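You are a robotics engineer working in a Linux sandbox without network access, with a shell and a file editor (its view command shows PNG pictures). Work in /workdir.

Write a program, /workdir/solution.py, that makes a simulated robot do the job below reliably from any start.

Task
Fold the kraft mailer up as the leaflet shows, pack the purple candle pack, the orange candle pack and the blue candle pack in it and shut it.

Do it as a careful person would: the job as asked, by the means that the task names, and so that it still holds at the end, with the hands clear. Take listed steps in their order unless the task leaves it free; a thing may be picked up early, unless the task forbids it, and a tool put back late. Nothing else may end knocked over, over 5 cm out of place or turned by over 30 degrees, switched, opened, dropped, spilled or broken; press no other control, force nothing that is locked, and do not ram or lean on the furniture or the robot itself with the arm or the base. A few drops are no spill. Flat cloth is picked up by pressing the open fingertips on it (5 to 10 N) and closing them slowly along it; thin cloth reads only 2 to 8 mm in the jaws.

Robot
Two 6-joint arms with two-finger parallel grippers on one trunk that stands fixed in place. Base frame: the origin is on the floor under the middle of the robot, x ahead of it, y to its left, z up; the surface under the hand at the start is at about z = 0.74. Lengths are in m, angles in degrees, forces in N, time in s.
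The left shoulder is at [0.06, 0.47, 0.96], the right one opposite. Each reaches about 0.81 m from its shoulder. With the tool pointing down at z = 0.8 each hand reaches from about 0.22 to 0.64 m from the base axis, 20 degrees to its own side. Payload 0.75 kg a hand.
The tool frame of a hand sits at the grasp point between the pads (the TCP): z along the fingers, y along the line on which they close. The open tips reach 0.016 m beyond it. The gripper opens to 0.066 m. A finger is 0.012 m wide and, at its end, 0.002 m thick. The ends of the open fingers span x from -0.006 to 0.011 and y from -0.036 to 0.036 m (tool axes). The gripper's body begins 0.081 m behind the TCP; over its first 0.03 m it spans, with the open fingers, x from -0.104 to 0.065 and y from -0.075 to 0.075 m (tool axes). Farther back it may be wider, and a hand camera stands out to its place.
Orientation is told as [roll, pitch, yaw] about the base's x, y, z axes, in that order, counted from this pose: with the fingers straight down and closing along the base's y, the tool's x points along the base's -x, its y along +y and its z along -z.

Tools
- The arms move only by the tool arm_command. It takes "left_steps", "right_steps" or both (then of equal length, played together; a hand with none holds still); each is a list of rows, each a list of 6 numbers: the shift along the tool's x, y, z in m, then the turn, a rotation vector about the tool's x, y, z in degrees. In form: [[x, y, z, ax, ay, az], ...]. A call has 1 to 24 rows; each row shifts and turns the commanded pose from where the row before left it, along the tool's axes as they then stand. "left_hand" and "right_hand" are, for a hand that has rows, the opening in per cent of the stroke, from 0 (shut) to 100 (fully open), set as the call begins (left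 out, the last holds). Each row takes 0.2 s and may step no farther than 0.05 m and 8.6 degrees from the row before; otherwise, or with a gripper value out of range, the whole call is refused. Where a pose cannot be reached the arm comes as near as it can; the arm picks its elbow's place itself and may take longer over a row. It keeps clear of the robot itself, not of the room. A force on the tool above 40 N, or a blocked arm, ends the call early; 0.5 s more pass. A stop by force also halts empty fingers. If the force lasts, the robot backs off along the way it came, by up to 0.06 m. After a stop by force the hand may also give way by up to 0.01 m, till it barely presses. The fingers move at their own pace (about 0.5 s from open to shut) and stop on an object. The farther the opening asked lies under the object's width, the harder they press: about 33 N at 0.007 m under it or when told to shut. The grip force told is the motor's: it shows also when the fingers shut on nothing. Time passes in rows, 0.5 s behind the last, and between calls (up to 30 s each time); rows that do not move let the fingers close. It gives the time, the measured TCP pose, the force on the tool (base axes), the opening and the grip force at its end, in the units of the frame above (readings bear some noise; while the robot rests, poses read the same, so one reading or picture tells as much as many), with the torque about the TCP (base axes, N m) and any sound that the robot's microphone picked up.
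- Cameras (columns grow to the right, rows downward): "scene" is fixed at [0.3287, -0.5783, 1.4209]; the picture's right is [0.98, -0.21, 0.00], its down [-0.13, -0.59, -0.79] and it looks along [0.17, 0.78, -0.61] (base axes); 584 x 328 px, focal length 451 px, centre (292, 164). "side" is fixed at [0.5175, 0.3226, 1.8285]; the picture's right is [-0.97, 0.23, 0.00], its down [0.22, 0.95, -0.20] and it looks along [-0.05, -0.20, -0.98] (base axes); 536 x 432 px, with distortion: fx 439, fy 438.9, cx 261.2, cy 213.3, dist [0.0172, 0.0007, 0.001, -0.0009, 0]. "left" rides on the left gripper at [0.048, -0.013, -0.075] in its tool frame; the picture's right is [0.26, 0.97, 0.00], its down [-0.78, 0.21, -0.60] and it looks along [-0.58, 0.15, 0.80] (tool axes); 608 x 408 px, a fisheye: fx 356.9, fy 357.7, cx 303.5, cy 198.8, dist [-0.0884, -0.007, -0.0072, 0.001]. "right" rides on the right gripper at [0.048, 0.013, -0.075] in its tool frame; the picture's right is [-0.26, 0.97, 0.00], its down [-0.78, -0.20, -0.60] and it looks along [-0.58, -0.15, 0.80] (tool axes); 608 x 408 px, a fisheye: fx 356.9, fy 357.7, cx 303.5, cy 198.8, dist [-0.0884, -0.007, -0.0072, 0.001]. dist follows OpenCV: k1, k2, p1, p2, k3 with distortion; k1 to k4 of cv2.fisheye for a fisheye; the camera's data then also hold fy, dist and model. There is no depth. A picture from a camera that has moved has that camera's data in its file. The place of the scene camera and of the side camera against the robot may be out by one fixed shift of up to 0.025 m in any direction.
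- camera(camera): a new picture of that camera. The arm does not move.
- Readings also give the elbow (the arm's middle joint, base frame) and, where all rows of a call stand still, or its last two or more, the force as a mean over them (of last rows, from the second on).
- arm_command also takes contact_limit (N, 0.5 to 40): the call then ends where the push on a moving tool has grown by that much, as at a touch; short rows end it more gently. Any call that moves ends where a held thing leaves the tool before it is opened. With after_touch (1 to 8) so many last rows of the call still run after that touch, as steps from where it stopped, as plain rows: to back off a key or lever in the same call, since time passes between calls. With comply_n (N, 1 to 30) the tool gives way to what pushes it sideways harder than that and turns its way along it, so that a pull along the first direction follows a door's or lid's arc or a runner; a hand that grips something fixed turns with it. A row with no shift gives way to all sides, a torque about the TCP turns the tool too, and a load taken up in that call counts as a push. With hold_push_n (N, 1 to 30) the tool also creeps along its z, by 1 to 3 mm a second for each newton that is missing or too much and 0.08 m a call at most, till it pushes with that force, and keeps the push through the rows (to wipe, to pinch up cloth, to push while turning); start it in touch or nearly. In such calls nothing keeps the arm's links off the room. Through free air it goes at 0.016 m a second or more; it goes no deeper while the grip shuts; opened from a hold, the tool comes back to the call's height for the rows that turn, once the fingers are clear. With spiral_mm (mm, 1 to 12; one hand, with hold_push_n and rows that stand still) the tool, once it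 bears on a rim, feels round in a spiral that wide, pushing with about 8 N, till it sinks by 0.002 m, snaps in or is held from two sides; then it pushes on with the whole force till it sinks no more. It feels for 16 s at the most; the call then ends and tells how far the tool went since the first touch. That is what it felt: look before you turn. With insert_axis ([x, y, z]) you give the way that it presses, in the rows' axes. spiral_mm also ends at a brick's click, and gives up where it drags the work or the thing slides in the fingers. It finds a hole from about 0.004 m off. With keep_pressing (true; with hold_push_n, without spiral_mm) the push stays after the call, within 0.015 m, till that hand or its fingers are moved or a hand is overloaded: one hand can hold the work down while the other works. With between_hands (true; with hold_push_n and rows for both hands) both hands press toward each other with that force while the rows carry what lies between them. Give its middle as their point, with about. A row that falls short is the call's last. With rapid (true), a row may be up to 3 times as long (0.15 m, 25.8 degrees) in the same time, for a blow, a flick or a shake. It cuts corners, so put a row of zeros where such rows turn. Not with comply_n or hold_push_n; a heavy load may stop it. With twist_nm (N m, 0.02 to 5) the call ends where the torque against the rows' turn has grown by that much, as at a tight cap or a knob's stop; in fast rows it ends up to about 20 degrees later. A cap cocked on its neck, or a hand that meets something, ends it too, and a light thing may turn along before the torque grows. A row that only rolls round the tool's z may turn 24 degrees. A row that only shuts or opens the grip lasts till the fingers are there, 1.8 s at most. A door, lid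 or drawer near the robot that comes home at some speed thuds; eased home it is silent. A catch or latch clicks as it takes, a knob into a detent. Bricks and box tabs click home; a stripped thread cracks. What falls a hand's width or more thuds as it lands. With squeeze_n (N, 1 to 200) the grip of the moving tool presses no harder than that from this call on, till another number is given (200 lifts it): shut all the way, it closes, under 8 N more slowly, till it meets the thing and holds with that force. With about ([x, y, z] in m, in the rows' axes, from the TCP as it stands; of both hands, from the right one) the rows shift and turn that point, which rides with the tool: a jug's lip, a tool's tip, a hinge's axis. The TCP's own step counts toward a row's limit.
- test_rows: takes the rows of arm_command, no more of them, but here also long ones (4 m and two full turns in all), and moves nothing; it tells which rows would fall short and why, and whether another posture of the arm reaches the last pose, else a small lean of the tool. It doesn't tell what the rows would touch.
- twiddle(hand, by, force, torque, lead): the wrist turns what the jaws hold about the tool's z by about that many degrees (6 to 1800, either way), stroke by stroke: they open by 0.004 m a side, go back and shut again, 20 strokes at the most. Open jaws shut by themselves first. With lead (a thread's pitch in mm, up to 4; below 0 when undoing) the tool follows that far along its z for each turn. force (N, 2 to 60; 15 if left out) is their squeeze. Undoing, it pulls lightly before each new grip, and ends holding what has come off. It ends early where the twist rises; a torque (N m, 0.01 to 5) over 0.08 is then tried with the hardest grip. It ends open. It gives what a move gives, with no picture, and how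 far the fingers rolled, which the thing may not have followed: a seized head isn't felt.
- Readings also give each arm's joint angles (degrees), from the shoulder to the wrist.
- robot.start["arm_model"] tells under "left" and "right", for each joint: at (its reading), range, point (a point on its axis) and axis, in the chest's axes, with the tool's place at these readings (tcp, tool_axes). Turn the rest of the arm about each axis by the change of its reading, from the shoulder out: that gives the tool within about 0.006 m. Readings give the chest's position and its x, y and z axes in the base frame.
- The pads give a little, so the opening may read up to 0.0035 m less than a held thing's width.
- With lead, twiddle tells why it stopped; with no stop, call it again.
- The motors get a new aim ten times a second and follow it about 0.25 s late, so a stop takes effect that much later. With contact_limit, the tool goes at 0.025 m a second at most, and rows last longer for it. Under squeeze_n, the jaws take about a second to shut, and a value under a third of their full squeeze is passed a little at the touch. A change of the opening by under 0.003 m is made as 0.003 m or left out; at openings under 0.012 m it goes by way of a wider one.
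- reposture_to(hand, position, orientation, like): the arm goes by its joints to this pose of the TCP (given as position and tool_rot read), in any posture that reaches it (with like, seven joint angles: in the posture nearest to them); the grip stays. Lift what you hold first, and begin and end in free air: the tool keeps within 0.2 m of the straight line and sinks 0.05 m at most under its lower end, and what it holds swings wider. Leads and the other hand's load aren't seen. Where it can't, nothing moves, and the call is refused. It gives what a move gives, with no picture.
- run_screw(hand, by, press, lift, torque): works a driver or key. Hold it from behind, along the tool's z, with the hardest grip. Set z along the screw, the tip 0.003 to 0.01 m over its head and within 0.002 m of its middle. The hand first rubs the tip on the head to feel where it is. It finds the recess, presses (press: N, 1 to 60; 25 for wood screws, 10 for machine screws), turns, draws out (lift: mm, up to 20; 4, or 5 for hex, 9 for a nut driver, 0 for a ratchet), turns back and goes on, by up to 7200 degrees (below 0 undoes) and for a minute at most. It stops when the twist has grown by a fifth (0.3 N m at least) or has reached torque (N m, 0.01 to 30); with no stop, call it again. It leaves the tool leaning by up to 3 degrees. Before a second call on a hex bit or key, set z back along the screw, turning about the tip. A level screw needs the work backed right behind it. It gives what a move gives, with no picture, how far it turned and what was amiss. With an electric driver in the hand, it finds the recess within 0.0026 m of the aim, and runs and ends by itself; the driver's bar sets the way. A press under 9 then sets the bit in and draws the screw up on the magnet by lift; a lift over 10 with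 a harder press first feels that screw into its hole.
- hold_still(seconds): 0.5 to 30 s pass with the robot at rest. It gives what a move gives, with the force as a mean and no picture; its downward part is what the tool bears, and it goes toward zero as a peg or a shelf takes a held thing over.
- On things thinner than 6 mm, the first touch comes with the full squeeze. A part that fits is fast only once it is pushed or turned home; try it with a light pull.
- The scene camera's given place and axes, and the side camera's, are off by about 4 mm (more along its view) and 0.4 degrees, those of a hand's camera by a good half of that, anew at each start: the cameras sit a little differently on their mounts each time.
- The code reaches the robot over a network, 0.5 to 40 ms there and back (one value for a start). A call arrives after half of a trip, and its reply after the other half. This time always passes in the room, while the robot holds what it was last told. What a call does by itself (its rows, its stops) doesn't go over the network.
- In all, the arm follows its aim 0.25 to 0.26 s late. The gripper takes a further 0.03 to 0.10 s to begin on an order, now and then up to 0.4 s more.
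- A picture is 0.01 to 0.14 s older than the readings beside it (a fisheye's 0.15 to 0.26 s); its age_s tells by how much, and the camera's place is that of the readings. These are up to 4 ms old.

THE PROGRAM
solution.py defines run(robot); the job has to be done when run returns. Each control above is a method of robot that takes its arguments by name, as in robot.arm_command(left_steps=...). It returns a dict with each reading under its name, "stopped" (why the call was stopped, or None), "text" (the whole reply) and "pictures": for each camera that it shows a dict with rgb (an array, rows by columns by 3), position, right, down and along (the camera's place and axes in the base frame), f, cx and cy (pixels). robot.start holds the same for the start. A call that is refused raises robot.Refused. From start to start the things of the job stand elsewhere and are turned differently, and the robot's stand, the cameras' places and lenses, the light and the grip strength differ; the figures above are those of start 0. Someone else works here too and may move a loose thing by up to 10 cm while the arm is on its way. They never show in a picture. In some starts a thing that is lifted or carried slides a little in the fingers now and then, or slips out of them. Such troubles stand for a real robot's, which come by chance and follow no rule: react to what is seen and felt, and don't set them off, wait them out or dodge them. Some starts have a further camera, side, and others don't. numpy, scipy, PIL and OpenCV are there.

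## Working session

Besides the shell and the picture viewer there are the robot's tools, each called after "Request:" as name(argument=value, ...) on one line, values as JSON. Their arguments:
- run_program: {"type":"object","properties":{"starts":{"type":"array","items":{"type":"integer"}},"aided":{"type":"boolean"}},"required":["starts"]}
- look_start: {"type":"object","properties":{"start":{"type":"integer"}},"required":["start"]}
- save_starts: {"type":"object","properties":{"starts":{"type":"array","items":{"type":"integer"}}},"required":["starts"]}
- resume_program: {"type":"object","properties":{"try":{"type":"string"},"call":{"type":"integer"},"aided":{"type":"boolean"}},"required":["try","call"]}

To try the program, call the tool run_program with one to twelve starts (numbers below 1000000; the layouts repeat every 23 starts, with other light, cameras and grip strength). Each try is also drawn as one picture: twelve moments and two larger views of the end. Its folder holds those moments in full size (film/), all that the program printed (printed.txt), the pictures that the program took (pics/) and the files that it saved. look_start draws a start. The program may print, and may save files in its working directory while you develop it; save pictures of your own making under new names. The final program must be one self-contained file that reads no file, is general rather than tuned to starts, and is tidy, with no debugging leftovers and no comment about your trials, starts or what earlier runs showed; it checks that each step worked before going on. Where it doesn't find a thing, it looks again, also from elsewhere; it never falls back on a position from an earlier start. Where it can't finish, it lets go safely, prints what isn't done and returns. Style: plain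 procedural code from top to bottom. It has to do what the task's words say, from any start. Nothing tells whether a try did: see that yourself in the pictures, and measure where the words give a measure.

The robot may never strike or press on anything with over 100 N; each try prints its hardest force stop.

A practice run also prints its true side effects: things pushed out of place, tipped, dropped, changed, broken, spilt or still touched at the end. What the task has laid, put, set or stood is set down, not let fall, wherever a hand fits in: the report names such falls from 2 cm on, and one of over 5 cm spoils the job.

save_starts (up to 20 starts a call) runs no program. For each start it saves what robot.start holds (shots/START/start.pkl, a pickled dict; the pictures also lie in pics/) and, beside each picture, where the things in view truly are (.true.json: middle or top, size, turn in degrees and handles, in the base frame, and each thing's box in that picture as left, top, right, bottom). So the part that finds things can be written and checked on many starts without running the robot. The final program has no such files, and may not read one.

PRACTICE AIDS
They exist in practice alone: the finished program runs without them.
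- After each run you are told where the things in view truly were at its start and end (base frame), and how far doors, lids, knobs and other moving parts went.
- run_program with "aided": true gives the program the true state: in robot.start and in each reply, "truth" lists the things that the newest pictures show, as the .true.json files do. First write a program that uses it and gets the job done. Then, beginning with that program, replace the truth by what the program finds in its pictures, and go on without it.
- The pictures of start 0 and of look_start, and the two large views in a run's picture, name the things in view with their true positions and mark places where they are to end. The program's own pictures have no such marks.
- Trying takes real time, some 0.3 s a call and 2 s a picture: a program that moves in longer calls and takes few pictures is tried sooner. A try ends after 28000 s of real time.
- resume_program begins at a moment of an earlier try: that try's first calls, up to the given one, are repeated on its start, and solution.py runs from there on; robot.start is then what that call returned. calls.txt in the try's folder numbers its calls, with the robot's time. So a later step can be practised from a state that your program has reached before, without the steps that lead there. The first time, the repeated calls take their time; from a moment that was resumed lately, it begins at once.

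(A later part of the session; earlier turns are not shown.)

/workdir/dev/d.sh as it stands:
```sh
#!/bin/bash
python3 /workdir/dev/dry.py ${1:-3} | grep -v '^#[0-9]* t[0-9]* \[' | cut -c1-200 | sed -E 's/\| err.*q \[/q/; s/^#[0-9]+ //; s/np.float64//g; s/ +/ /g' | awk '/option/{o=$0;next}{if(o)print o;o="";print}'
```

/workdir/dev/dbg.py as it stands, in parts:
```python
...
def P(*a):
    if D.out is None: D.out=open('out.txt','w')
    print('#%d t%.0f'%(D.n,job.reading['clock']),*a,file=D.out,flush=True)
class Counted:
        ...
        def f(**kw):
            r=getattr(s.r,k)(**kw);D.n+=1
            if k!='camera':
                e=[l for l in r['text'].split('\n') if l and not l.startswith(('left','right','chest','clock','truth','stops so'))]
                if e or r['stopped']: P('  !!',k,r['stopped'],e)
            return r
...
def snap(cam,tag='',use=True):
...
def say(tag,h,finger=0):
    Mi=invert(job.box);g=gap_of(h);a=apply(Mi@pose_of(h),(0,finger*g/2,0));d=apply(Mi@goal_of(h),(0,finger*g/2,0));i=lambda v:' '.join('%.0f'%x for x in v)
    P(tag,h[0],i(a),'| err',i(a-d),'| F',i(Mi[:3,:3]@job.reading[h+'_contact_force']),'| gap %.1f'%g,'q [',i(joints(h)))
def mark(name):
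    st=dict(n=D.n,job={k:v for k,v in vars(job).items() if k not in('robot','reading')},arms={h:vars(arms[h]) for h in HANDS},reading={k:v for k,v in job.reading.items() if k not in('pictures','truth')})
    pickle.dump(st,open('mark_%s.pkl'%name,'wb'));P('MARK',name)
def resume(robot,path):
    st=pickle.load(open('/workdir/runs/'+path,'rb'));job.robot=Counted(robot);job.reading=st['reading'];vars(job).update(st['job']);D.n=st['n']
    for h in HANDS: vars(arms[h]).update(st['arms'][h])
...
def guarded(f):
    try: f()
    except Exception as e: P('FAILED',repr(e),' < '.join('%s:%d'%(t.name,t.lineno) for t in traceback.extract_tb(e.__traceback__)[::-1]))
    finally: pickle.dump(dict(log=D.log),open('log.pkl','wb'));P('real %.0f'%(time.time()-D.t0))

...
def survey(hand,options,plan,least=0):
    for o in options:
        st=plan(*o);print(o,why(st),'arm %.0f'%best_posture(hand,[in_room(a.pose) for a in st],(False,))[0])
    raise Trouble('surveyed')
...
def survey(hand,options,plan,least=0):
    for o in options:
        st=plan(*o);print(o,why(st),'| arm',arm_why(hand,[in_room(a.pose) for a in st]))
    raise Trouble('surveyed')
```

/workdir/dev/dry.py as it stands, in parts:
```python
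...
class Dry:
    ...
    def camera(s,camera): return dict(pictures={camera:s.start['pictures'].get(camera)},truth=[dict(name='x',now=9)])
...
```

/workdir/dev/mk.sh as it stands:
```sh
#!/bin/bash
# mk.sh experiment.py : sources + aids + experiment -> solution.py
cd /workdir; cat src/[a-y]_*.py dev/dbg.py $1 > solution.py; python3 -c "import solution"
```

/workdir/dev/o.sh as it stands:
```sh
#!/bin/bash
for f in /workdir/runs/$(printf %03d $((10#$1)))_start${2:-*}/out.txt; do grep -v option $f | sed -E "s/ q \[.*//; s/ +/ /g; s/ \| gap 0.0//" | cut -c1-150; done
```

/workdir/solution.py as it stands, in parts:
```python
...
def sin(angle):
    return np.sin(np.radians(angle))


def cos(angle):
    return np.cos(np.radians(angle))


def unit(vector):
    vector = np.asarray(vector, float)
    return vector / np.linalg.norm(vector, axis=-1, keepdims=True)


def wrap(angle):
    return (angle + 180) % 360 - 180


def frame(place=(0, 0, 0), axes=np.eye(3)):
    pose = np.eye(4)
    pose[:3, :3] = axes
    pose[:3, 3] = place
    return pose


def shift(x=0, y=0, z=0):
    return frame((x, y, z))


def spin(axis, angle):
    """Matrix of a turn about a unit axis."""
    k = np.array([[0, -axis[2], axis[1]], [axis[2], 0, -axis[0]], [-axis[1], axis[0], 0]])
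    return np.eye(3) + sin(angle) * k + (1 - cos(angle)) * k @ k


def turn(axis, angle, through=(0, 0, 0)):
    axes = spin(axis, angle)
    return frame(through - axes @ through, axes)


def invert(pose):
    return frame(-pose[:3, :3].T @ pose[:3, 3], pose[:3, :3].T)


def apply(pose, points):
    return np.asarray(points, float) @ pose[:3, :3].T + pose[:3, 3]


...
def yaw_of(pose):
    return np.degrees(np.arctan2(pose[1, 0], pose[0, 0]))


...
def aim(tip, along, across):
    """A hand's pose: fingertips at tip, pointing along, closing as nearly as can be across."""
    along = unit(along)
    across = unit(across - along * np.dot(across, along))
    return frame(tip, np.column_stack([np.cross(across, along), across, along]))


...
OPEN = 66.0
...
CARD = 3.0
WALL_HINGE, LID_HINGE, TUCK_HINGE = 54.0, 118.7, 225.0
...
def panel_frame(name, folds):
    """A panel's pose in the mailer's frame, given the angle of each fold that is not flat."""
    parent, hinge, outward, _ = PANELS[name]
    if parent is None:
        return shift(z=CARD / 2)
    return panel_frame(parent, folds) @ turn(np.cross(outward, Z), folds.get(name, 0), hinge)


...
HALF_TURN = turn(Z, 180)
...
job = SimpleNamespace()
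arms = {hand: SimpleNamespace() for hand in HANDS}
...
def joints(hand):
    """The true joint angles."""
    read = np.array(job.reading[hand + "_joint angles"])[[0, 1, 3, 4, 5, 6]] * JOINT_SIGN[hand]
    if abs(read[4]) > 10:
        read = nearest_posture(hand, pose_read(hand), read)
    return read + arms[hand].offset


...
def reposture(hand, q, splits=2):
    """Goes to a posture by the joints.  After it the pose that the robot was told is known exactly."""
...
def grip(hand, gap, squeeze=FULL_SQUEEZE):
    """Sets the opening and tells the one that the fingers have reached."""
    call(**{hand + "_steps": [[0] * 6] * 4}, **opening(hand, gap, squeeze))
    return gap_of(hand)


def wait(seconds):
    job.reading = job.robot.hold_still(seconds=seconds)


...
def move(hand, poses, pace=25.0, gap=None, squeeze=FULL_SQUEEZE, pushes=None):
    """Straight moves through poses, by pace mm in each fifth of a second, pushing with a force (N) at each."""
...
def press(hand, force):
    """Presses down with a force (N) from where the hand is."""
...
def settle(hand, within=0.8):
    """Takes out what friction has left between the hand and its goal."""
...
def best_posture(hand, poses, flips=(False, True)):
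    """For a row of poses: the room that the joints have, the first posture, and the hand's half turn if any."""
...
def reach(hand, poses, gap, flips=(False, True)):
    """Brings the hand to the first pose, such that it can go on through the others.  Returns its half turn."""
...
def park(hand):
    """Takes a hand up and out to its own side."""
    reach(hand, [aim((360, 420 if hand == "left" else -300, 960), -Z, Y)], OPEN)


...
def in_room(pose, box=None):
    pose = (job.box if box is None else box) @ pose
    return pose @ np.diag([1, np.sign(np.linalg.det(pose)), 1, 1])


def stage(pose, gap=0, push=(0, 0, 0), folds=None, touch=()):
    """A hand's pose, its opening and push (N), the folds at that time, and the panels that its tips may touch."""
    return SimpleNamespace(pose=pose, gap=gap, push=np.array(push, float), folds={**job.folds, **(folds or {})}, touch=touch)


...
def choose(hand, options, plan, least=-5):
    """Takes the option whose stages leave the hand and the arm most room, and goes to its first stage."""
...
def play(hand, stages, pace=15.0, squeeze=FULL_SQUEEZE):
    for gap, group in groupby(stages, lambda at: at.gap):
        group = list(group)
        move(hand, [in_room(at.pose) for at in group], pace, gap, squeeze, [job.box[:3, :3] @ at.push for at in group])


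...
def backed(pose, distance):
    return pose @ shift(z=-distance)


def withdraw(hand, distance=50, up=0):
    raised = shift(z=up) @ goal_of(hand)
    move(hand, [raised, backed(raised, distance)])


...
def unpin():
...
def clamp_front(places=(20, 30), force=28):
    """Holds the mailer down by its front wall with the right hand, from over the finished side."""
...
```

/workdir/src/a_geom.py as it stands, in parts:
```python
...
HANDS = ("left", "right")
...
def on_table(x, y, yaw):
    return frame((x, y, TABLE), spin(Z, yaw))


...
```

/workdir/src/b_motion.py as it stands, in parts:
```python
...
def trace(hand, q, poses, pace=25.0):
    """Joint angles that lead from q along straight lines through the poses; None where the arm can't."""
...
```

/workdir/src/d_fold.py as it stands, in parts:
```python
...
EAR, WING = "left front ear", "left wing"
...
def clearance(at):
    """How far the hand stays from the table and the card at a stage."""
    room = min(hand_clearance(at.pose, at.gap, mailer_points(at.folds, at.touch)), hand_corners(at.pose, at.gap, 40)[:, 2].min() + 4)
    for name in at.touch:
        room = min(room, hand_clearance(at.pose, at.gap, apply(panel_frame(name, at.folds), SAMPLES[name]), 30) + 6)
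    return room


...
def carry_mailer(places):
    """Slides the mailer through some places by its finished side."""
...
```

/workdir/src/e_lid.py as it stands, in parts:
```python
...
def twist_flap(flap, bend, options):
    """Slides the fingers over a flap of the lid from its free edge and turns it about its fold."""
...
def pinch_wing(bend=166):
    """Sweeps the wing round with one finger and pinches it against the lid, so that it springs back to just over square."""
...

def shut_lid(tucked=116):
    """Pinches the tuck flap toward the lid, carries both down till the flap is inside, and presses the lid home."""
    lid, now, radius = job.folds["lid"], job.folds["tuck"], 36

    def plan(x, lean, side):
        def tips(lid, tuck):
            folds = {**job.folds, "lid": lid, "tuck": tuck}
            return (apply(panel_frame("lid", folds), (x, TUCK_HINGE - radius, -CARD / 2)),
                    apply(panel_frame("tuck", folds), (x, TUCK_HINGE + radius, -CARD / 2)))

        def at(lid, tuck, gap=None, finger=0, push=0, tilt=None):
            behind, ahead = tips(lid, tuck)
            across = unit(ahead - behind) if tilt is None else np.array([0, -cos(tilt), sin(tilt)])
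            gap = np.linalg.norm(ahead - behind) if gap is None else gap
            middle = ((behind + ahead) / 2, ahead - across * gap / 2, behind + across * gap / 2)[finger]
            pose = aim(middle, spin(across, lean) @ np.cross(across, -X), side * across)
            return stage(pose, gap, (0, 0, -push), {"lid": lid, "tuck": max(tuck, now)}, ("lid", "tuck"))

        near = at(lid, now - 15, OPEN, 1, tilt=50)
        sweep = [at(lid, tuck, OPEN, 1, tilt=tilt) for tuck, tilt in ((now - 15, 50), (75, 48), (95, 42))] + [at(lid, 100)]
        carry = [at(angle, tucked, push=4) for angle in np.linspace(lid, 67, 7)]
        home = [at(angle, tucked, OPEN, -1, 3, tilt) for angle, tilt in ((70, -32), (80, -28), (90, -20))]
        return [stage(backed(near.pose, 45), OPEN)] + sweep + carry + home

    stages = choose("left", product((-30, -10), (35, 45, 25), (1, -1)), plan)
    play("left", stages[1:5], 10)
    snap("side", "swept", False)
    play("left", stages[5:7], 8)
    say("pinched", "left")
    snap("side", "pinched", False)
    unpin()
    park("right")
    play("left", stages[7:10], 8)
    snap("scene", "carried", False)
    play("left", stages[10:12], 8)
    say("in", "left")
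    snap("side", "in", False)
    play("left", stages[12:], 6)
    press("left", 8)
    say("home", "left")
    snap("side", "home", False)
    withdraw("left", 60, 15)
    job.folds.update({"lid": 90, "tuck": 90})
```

View /workdir/m1.png

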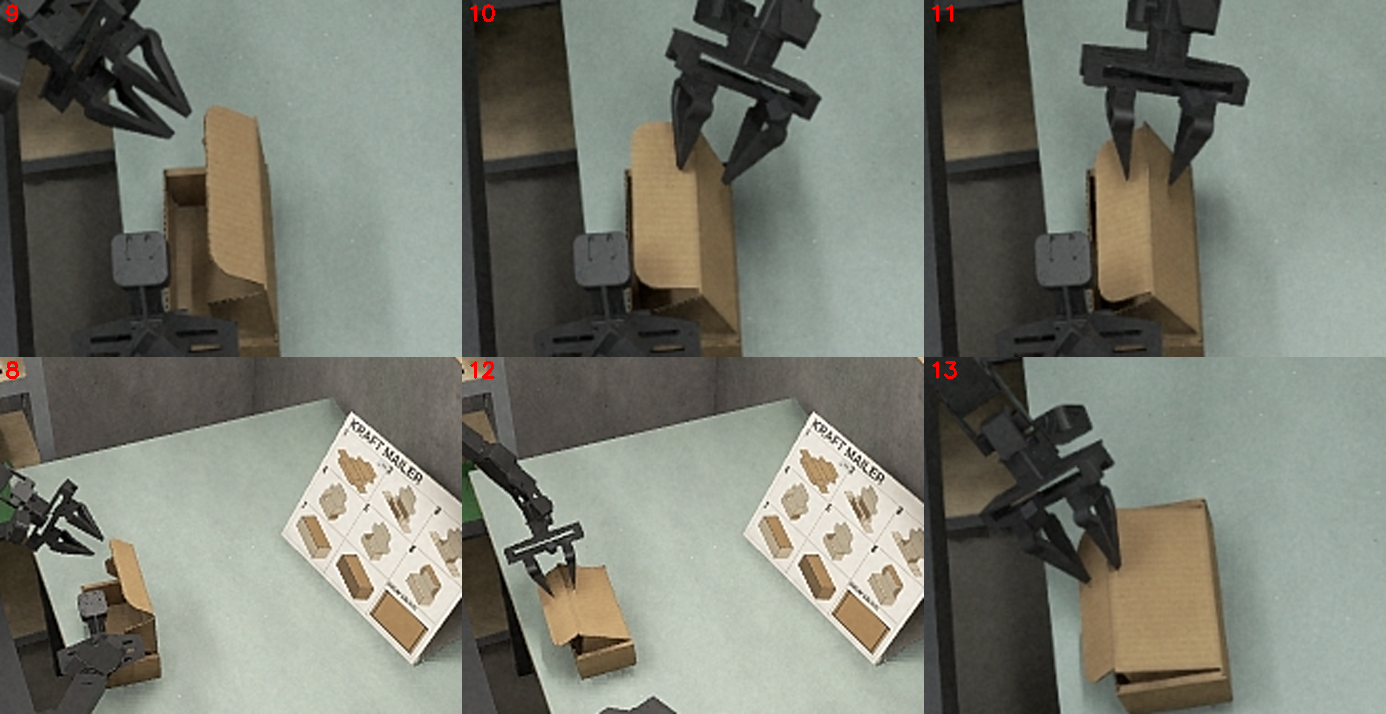

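```bash
cd /workdir; cat > src/f_pack.py <<'E'


# ---------------------------------------------------------------- packing
# A pack's frame has the origin in its middle, y across its thickness, and z up as it stands in the rack.

PACK = np.array([80.0, 17, 75])
PACK_POINTS = np.array(list(product(np.linspace(-0.5, 0.5, 6), (-0.5, 0.5), np.linspace(-0.5, 0.5, 6)))) * PACK
PACK_SQUEEZE = 14


def pack_grasp(lean):
    return aim((-8, 0, 15), (sin(lean), 0, -cos(lean)), -Y)


def leaning_pack(layer, tilt):
    """A pack that stands on its edge on the packs below it, tilted toward where it is to lie."""
    upright = frame((0, 0, PACK[2] / 2), spin(Z, 90))
    return shift(6 * layer - 52, 3, CARD + PACK[1] * layer) @ turn(Y, tilt) @ shift(x=-PACK[1] / 2) @ upright


def way_to_lay(layer, tilt, lean):
    """The stages by which a pack is stood in the mailer, let down on one finger, and left."""
    down = leaning_pack(layer, tilt) @ pack_grasp(lean)
    away = shift(16, 0, -4) @ down
    return [stage(shift(z=85 - 17 * layer) @ down, PACK[1]), stage(shift(z=12) @ down, PACK[1]), stage(down, PACK[1], (0, 0, -3)),
            stage(down, 60), stage(away, 60), stage(shift(6, 0, 25) @ away, 60), stage(shift(0, 0, 85 - 17 * layer) @ down, 60)]


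def take_pack(pack, lean):
    """Lifts a pack out of the rack."""
    ways = [[shift(z=60) @ grasp, grasp, shift(z=70) @ grasp] for grasp in (pack @ pack_grasp(lean), pack @ HALF_TURN @ pack_grasp(lean))]
    way = max(ways, key=lambda poses: best_posture("right", poses, (False,))[0])
    reach("right", way, 44, (False,))
    move("right", way[1:2], 12)
    settle("right")
    gap = grip("right", 0, PACK_SQUEEZE)
    say("gripped", "right")
    reposture("right", joints("right"))
    move("right", way[2:], 12)
    say("lifted", "right")
    arms["right"].load = apply(invert(pack_grasp(lean)), PACK_POINTS)


def lay_pack(layer, lean):
    stages = choose("right", product((layer,), (36, 32, 28), (lean,)), way_to_lay)
    snap("right", "over", False)
    move("right", [in_room(stages[1].pose)], 12)
    move("right", [in_room(stages[2].pose)], 4, pushes=[stages[2].push])
    say("stood", "right")
    snap("right", "stood", False)
    arms["right"].load = None
    for gap in (26, 36, 48, 60):
        grip("right", gap)
    snap("right", "opened", False)
    play("right", stages[4:5], 4)
    play("right", stages[5:], 12)
E
python3 - <<'E'
s=open('/workdir/src/e_lid.py').read()
a=s.index('def shut_lid(')
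s=s[:a]+'''def shut_lid(tucked=116):
    """Folds the tuck flap in with one finger and the lid down with the other till the flap is inside, and presses the lid home."""
    lid, now = job.folds["lid"], job.folds["tuck"]

    def plan(x, lean, side):
        def at(lid, tuck, on_tuck, on_lid=58, gap=None, finger=0, tilt=None, push=0):
            folds = {**job.folds, "lid": lid, "tuck": tuck}
            behind = apply(panel_frame("lid", folds), (x, TUCK_HINGE - on_lid, -CARD / 2))
            ahead = apply(panel_frame("tuck", folds), (x, TUCK_HINGE + on_tuck, -CARD / 2))
            across = unit(ahead - behind) if tilt is None else np.array([0, -cos(tilt), sin(tilt)])
            gap = np.linalg.norm(ahead - behind) if gap is None else gap
            middle = ((behind + ahead) / 2, ahead - across * gap / 2, behind + across * gap / 2)[finger]
            pose = aim(middle, spin(across, lean) @ np.cross(across, -X), side * across)
            return stage(pose, gap, (0, 0, -push), {"lid": lid, "tuck": max(tuck, now)}, ("lid", "tuck"))

        sweep = [at(max(lid, angle), tuck, 44, gap=OPEN, finger=1, tilt=tilt, push=push) for angle, tuck, tilt, push in (
            (0, now - 15, 42, 0), (6, now + 10, 42, 2), (14, 80, 40, 4), (20, 100, 36, 5), (24, tucked, 30, 5))]
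        carry = [at(angle, tucked, on_tuck, push=6) for angle, on_tuck in zip(np.linspace(26, 66, 6), (44, 42, 40, 38, 36, 34))]
        home = [at(angle, tucked, 0, on_lid, OPEN, -1, tilt, 5) for angle, on_lid, tilt in ((70, 56, -18), (80, 50, -20), (90, 46, -20))]
        return [stage(backed(sweep[0].pose, 45), OPEN)] + sweep + carry + home

    stages = choose("left", product((-30, -10), (35, 45, 25), (1, -1)), plan)
    play("left", stages[1:4], 8)
    snap("scene", "swept", False)
    play("left", stages[4:6], 8)
    snap("scene", "swept", False)
    play("left", stages[6:9], 8)
    say("pinched", "left")
    snap("scene", "carried", False)
    play("left", stages[9:11], 8)
    snap("scene", "carried", False)
    play("left", stages[11:12], 8)
    say("in", "left")
    snap("scene", "in", False)
    play("left", stages[12:], 6)
    press("left", 8)
    say("home", "left")
    snap("scene", "home", False)
    withdraw("left", 60, 15)
    job.folds.update({"lid": 90, "tuck": 90})
'''
open('/workdir/src/e_lid.py','w').write(s)
E
cat >> dev/dbg.py <<'E'
def true_packs(cam='side'):
    tr=job.robot.camera(camera=cam).get('truth') or []
    ps=[t for t in tr if t['name']=='candle pack']
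    for t in ps: P('   pack',apply(invert(job.box),1000*np.array(t['centre'])),'yaw %.0f tilt %.0f'%(wrap(t['yaw']-yaw_of(job.box)),t['tilt']))
    return ps
E
cat > dev/e29.py <<'E'

def run(robot):
    resume(robot,'078_start12/mark_wing2.pkl');guarded(go)
def see(tag=''): snap('scene',tag);snap('side',tag)
def go():
    unpin();park('left');park('right');see()
    for layer,c in enumerate(((369,-212),(433,-210),(497,-209))):
        take_pack(frame((*c,787),spin(Z,-88)),12);lay_pack(layer,12);snap('right','laid');true_packs('right')
    park('right');see();mark('packed')
    clamp_front((50,60))
    twist_flap('tuck',92,product((-55,-10),(35,45,25),(1,-1)));unpin();park('right');see('rest');mark('tuck')
    shut_lid();park('left');see();wait(10);see();mark('shut')
E
dev/mk.sh dev/e29.py; python3 dev/dry.py 12 | cut -c1-160 | sed -E 's/\| err.*q \[/q/; s/^#[0-9]+ //; s/np.float64//g; s/ +/ /g' | grep -v '^t[0-9]* \[' | grep -v 'inf$'; python3 -c "
import solution as S;print(S.pack_grasp(12).round(2))"
```

```text
t751 gripped r 404 25 62 q 33 19 115 16 41 110
t756 lifted r 404 25 132 q 33 11 111 13 53 114
t756 FAILED Trouble('the right hand finds no room to work') choose:644 < lay_pack:1224 < go:1357 < guarded:1292
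t756 real 1

[[ 1.  -0.   0.2 -8. ]
 [ 0.  -1.   0.   0. ]
 [ 0.2  0.  -1.  15. ]
 [ 0.   0.   0.   1. ]]
```

```bash
cd /workdir; cat > dev/e28.py <<'E'

def run(robot):
    global choose
    resume(robot,'078_start12/mark_wing2.pkl');unpin();park('left');park('right')
    for lean in (12,20):
      for layer in (0,2):
        try: survey('right',product((layer,),(36,28),(lean,)),way_to_lay)
        except Trouble: pass
E
dev/mk.sh dev/e28.py; python3 dev/dry.py 12 | head -70 | cut -c1-120
```

```text
(0, 36, 12) -3 stage 5 right wing | arm far0
(0, 28, 12) 0 stage 5 right wing | arm far0
(2, 36, 12) -5 stage 5 right wing | arm far0
(2, 28, 12) 0 stage 4 right wing | arm far0
(0, 36, 20) -4 stage 4 front | arm far0
(0, 28, 20) -2 stage 4 front | arm far0
(2, 36, 20) -1 stage 5 right wing | arm far0
(2, 28, 20) 5 stage 5 right wing | arm far0
#460 t742 [0]  scene [] 
#461 t742 [1]  side [] 
#465 t751 gripped r 404 25 62 | err 0 -0 0 | F -2 1 28 | gap 2.0 q [ 33 19 115 16 41 110
#467 t756 lifted r 404 25 132 | err -0 0 0 | F -2 1 28 | gap 2.0 q [ 33 11 111 13 53 114
#467 t756   option (0, 36, 12) card -3 arm -inf
#467 t756   option (0, 32, 12) card 1 arm -inf
#467 t756   option (0, 28, 12) card 0 arm -inf
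#467 t756 FAILED Trouble('the right hand finds no room to work') choose:644 < lay_pack:1224 < go:1357 < guarded:1292
#467 t756 real 1
```

```bash
cd /workdir; cat >> dev/dbg.py <<'E'
class Scored(Exception): pass
def score_of(f,*a):
    global choose
    keep=choose
    def fake(hand,options,plan,least=-5):
        best=(-99,None,None,None)
        for o in options:
            st=plan(*o);room=min(8,min(clearance(s) for s in st))
            if room>best[0]:
                r,q,_=best_posture(hand,[in_room(s.pose) for s in st],(False,))
                if q is not None and min(room,r)>best[0]: best=(min(room,r),o,trace(hand,q,[in_room(s.pose) for s in st],40)[-1],hand)
        raise Scored(best)
    choose=fake;pinned=job.pinned;job.pinned=False
    try: f(*a)
    except Scored as e: return e.args[0]
    finally: choose=keep;job.pinned=pinned
E
python3 - <<'E'
s=open('/workdir/src/f_pack.py').read()
a=s.index('def way_to_lay');b=s.index('def take_pack')
s=s[:a]+'''def way_to_lay(layer, tilt, lean):
    """The stages by which a pack is stood in the mailer, let down on one finger, and left."""
    down = leaning_pack(layer, tilt) @ pack_grasp(lean)
    over = shift(z=76 - 17 * layer) @ leaning_pack(layer, tilt + 8) @ pack_grasp(lean)
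    away = shift(14, 0, -4) @ down
    return [stage(over, PACK[1]), stage(shift(z=12) @ down, PACK[1]), stage(down, PACK[1], (0, 0, -3)),
            stage(down, 60), stage(away, 60), stage(shift(0, 0, 25) @ away, 60), stage(shift(z=-20) @ over, 60)]


'''+s[b:]
s=s.replace('6 * layer - 52','5 * layer - 46')
open('/workdir/src/f_pack.py','w').write(s)
E
cat > dev/e28.py <<'E'

def run(robot):
    resume(robot,'078_start12/mark_wing2.pkl');unpin();park('left');park('right');home={h:arms[h].goal for h in HANDS};F=dict(job.folds)
    for place in product((385,400),(135,160),(-85,-100)):
        job.box=on_table(*place);out=[]
        def t(name,folds,f,*a):
            job.folds={**F,**folds};r=score_of(f,*a);out.append('%s %.0f'%(name,r[0]));return r
        for h in HANDS: arms[h].goal=home[h]
        for layer in (0,2): t('lay',{},lay_pack,layer,16)
        t('shut',{'tuck':48},shut_lid)
        r=t('clamp',{},clamp_front,(50,60))
        if r[2] is not None: arms['right'].goal=r[2]
        t('twist',{WING:0},twist_flap,WING,70,product((172,),(15,25,35),(1,-1)));t('pinch',{WING:32},pinch_wing);t('tuck',{},twist_flap,'tuck',92,product((-55,-10),(35,45,25),(1,-1)))
        print(place,*out,flush=True)
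E
dev/mk.sh dev/e28.py; python3 dev/dry.py 12 | head -8 | cut -c1-120
```

```text
(385, 135, -85) lay 1 lay 1 shut 3 clamp 3 twist 8 pinch 8 tuck 2
(385, 135, -100) lay -1 lay 1 shut 3 clamp 3 twist 8 pinch 8 tuck 2
(385, 160, -85) lay -3 lay -2 shut 3 clamp 3 twist 8 pinch 8 tuck 2
(385, 160, -100) lay -3 lay -2 shut 3 clamp 3 twist 8 pinch 8 tuck 2
(400, 135, -85) lay 1 lay 1 shut 3 clamp 3 twist 8 pinch 8 tuck 4
(400, 135, -100) lay -1 lay 1 shut 2 clamp 3 twist 8 pinch 8 tuck 2
(400, 160, -85) lay -3 lay -2 shut 3 clamp 3 twist 8 pinch 8 tuck 4
(400, 160, -100) lay -99 lay -4 shut 3 clamp 3 twist 8 pinch 8 tuck 2
```

```bash
cd /workdir; cat > dev/e29.py <<'E'

def run(robot):
    resume(robot,'077_start12/mark_back.pkl');guarded(go)
def see(tag=''): snap('scene',tag);snap('side',tag)
def go():
    carry_mailer([on_table(392,132,-88)]);park('left');see();mark('third')
    for layer,c in enumerate(((369,-212),(433,-210),(497,-209))):
        take_pack(frame((*c,787),spin(Z,-88)),16);lay_pack(layer,16);snap('right','laid');true_packs('right')
    park('right');see();mark('packed')
    clamp_front((50,60))
    twist_flap(WING,70,product((172,),(15,25,35),(1,-1)));job.folds[WING]=34;pinch_wing()
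    twist_flap('tuck',92,product((-55,-10),(35,45,25),(1,-1)));unpin();park('right');see('rest');mark('tuck')
    shut_lid();park('left');see();wait(10);see();mark('shut')
E
sed -i '/snap("left", "astride", False)/d; /snap("side", "twisted", False)/d; /snap("left", "pinched", False)/d; /snap("side", "swept", False)/d' src/e_lid.py
dev/mk.sh dev/e29.py; python3 dev/dry.py 12 | cut -c1-160 | sed -E 's/\| err.*q \[/q/; s/^#[0-9]+ //; s/np.float64//g; s/ +/ /g' | grep -v '^t[0-9]* \[' | grep -v 'option' | tail -5
```

```text
t933 in l -30 -15 82 q -34 17 125 -70 23 -60
t937 home l -30 -36 57 q -39 18 133 -120 17 -9
t956 MARK shut
t956 real 16
```

Request:
resume_program(try="077_start12", call=419, aided=true)

```text
start 12: the program ran to its end; ended at 954 s after 173 calls; force stops 0; side effects: none; picture: runs/079_start12/film.png
truly, at the start (base frame, m): kraft mailer middle [0.398, 0.108, 0.741], turned -59.0 degrees; candle pack middle [0.369, -0.212, 0.787], turned -88.0 degrees; kraft mailer inside top [0.401, 0.11, 0.743], turned -59.0 degrees; candle pack middle [0.433, -0.21, 0.787], turned -88.0 degrees; candle pack middle [0.497, -0.209, 0.787], turned -88.0 degrees; order rack middle [0.433, -0.21, 0.756], turned -88.0 degrees; kraft mailer right front ear middle [0.387, -0.042, 0.741], turned to -0.0 degrees (shut 90.0, open 0.0); kraft mailer front wall middle [0.323, 0.064, 0.741], turned to 0.0 degrees (shut 90.0, open 0.0); kraft mailer left front ear middle [0.261, 0.171, 0.741], turned to -0.0 degrees (shut 90.0, open 0.0); kraft mailer left outer wall middle [0.328, 0.225, 0.741], turned to -0.0 degrees (shut 90.0, open 0.0); kraft mailer right inner wall middle [0.503, -0.07, 0.741], turned to 0.0 degrees (shut 90.0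, open 0.0); kraft mailer right wall top middle [0.485, -0.04, 0.741], turned to 0.0 degrees (shut 90.0, open 0.0); kraft mailer left wall top middle [0.31, 0.256, 0.741], turned to -0.0 degrees (shut 90.0, open 0.0); kraft mailer right outer wall middle [0.467, -0.009, 0.741], turned to -0.0 degrees (shut 90.0, open 0.0); kraft mailer back wall middle [0.472, 0.152, 0.741], turned to -0.0 degrees (shut 90.0, open 0.0); kraft mailer left back ear middle [0.408, 0.258, 0.741], turned to 0.0 degrees (shut 90.0, open 0.0)
truly, at the end (base frame, m): kraft mailer middle [0.389, 0.157, 0.741], turned -86.0 degrees; candle pack middle [0.388, 0.188, 0.751], turned -3.0 degrees; kraft mailer inside top [0.393, 0.157, 0.743], turned -86.0 degrees; candle pack middle [0.388, 0.186, 0.768], turned -1.0 degrees; candle pack middle [0.382, 0.175, 0.784], turned 0.0 degrees; kraft mailer left lid wing middle [0.385, 0.248, 0.834], turned to 91.6 degrees (shut 90.0, open 0.0); kraft mailer left wall top middle [0.382, 0.257, 0.806], turned to 92.0 degrees (shut 90.0, open 0.0); order rack middle [0.431, -0.211, 0.756], turned -89.0 degrees; kraft mailer left outer wall middle [0.382, 0.26, 0.774], turned to 89.6 degrees (shut 90.0, open 0.0); kraft mailer left front ear middle [0.352, 0.255, 0.773], turned to 89.5 degrees (shut 90.0, open 0.0); kraft mailer left inner wall middle [0.383, 0.253, 0.774], turned to 87.3 degrees (shut 90.0, open 0.0); kraft mailer tuck flap middle [0.351, 0.154, 0.883], turned to 68.1 degrees (shut 90.0, open 0.0); kraft mailer lid middle [0.41, 0.158, 0.849], turned to 35.3 degrees (shut 90.0, open 0.0); kraft mailer front wall middle [0.334, 0.153, 0.774], turned to 89.4 degrees (shut 90.0, open 0.0); kraft mailer back wall middle [0.442, 0.16, 0.774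], turned to 91.2 degrees (shut 90.0, open 0.0); kraft mailer right lid wing middle [0.396, 0.066, 0.834], turned to 92.5 degrees (shut 90.0, open 0.0)
truly, parts that move: kraft mailer right front ear turns from 90 (shut) to 0 (open) degrees: -0 at the start, -0 to 89.5 on the way, 89.5 at the end; kraft mailer front wall turns from 90 (shut) to 0 (open) degrees: 0 at the start, 0 to 91.2 on the way, 89.4 at the end; kraft mailer left front ear turns from 90 (shut) to 0 (open) degrees: -0 at the start, -0 to 89.5 on the way, 89.5 at the end; kraft mailer left outer wall turns from 90 (shut) to 0 (open) degrees: -0 at the start, -0 to 89.8 on the way, 89.6 at the end; kraft mailer right inner wall turns from 90 (shut) to 0 (open) degrees: 0 at the start, 0 to 86.5 on the way, 86.5 at the end; kraft mailer right wall top turns from 90 (shut) to 0 (open) degrees: 0 at the start, 0 to 92.9 on the way, 92.8 at the end; kraft mailer left wall top turns from 90 (shut) to 0 (open) degrees: -0 at the start, -0 to 93.3 on the way, 92 at the end; kraft mailer right outer wall turns from 90 (shut) to 0 (open) degrees: -0 at the start, -0 to 89.6 on the way, 89.6 at the end
```

```bash
cd /workdir; dev/o.sh 79 | sed -E 's/ [LR](frea|baea|ou|to|in)=[0-9]+//g; s/fr=[0-9]+ ba=[0-9]+//' | cut -c1-110 | grep -vE "\] (over|stood|opened)"
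```

```text
#431 t689 [0] scene (393 137 -88)  Lwi=16 Rwi=93
#432 t689 [1] side (393 137 -88)  Lwi=16 Rwi=93
#432 t689 MARK third
#439 t700 gripped r 338 -35 65 | err -2 1 3 | F -1 1 0 | gap 16.0
#441 t703 lifted r 341 -38 132 | err 1 -2 -0 | F -0 -0 -6 | gap 16.0
#446 t713 stood r -28 -3 56 | err 1 2 2 | F -11 6 7 | gap 16.0
#455 t722 [5] laid right (393 137 -88)  Lwi=16 Rwi=93
#456 t722 pack [-29.9 2. 11. ] yaw 84 tilt 180
#456 t722 pack [349.2 27.8 47. ] yaw 0 tilt 90
#456 t722 pack [349.4 91.9 47. ] yaw 0 tilt 90
#463 t736 gripped r 339 28 64 | err -1 0 2 | F -1 -1 0 | gap 16.0
#465 t738 lifted r 341 27 131 | err 1 -1 -1 | F -0 -0 -7 | gap 16.0
#471 t749 stood r -24 -4 72 | err -1 1 2 | F -5 3 7 | gap 16.0
#480 t758 [9] laid right (393 137 -88)  Lwi=16 Rwi=93
#481 t758 pack [-29.9 2. 11. ] yaw 84 tilt 180
#481 t758 pack [-28.9 2. 28. ] yaw 85 tilt 180
#481 t758 pack [349.4 90.9 47. ] yaw 0 tilt 90
#488 t771 gripped r 341 93 65 | err -1 2 3 | F 3 -3 2 | gap 16.0
#490 t774 lifted r 342 91 132 | err 0 -1 0 | F -1 -1 -5 | gap 16.0
#496 t784 stood r -18 -4 89 | err 1 1 1 | F 14 -7 6 | gap 16.0
#505 t794 [13] laid right (393 137 -88)  Lwi=16 Rwi=93
#506 t794 pack [-29.9 2. 11. ] yaw 84 tilt 180
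#506 t794 pack [-28.9 2. 28. ] yaw 85 tilt 180
#506 t794 pack [-22.1 -2.2 44. ] yaw 82 tilt 180
#509 t799 [14] scene (393 137 -88)  Lwi=16
#510 t799 [15] side (393 137 -88)  Lwi=16
#510 t799 MARK packed
#517 t811 clamp r 62 -55 51 | err 1 -1 0 | F -7 4 27 | gap 2.5
#524 t830 twisted l -95 44 121 | err -0 -1 1 | F -3 -2 4 | gap 8.2
#533 t845 !! arm_command stopped in row 4 (left hand): the held thing left the tool; the commanded pose is now
#536 t854 pinched l -64 52 130 | err -2 -1 2 | F -1 -4 1 | gap 10.7
#544 t870 !! arm_command stopped in row 14 (left hand): the held thing left the tool; the commanded pose is no
#548 t886 twisted l -8 44 174 | err 2 -3 3 | F -1 -3 4 | gap 8.4
#549 t886 !! arm_command stopped in row 3 (left hand): the held thing left the tool; the commanded pose is now
#558 t902 [16] rest scene (409 153 -89)  tu=47 Lwi=92 Rwi=93
#559 t902 [17] rest side (409 153 -89)  tu=47 Lwi=92 Rwi=93
#559 t902 MARK tuck
#566 t921 [18] swept scene (408 152 -89)  li=18 tu=68 Lwi=92 Rwi=93
#568 t923 [19] swept scene (408 152 -89)  li=30 tu=104 Lwi=92 Rwi=93
#571 t928 pinched l -33 -6 106 | err -3 -1 -0 | F 3 7 1 | gap 56.7
#572 t928 [20] carried scene (407 152 -89)  li=43 tu=111 Lwi=92 Rwi=93
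#574 t929 !! arm_command stopped in row 2 (left hand): the held thing left the tool; the commanded pose is now
#577 t932 [21] carried scene (402 152 -89)  li=53 tu=121 Lwi=92 Rwi=93
#578 t933 in l -32 -15 84 | err -2 1 3 | F 3 6 3 | gap 54.8
#579 t933 [22] in scene (402 152 -89)  li=60 tu=120 Lwi=92 Rwi=93
#583 t938 home l -33 -21 77 | err -3 16 20 | F -15 -4 25 | gap 64.0
#584 t938 [23] home scene (401 152 -89)  li=63 tu=110 Lwi=92 Rwi=92
#588 t944 [24] scene (389 157 -86)  li=35 tu=68 Lwi=92
#589 t944 [25] side (389 157 -86)  li=35 tu=68 Lwi=92
#591 t954 [26] scene (389 157 -86)  li=35 tu=68 Lwi=92
#592 t954 [27] side (389 157 -86)  li=35 tu=68 Lwi=92
#592 t954 MARK shut
#592 t954 real 352
```

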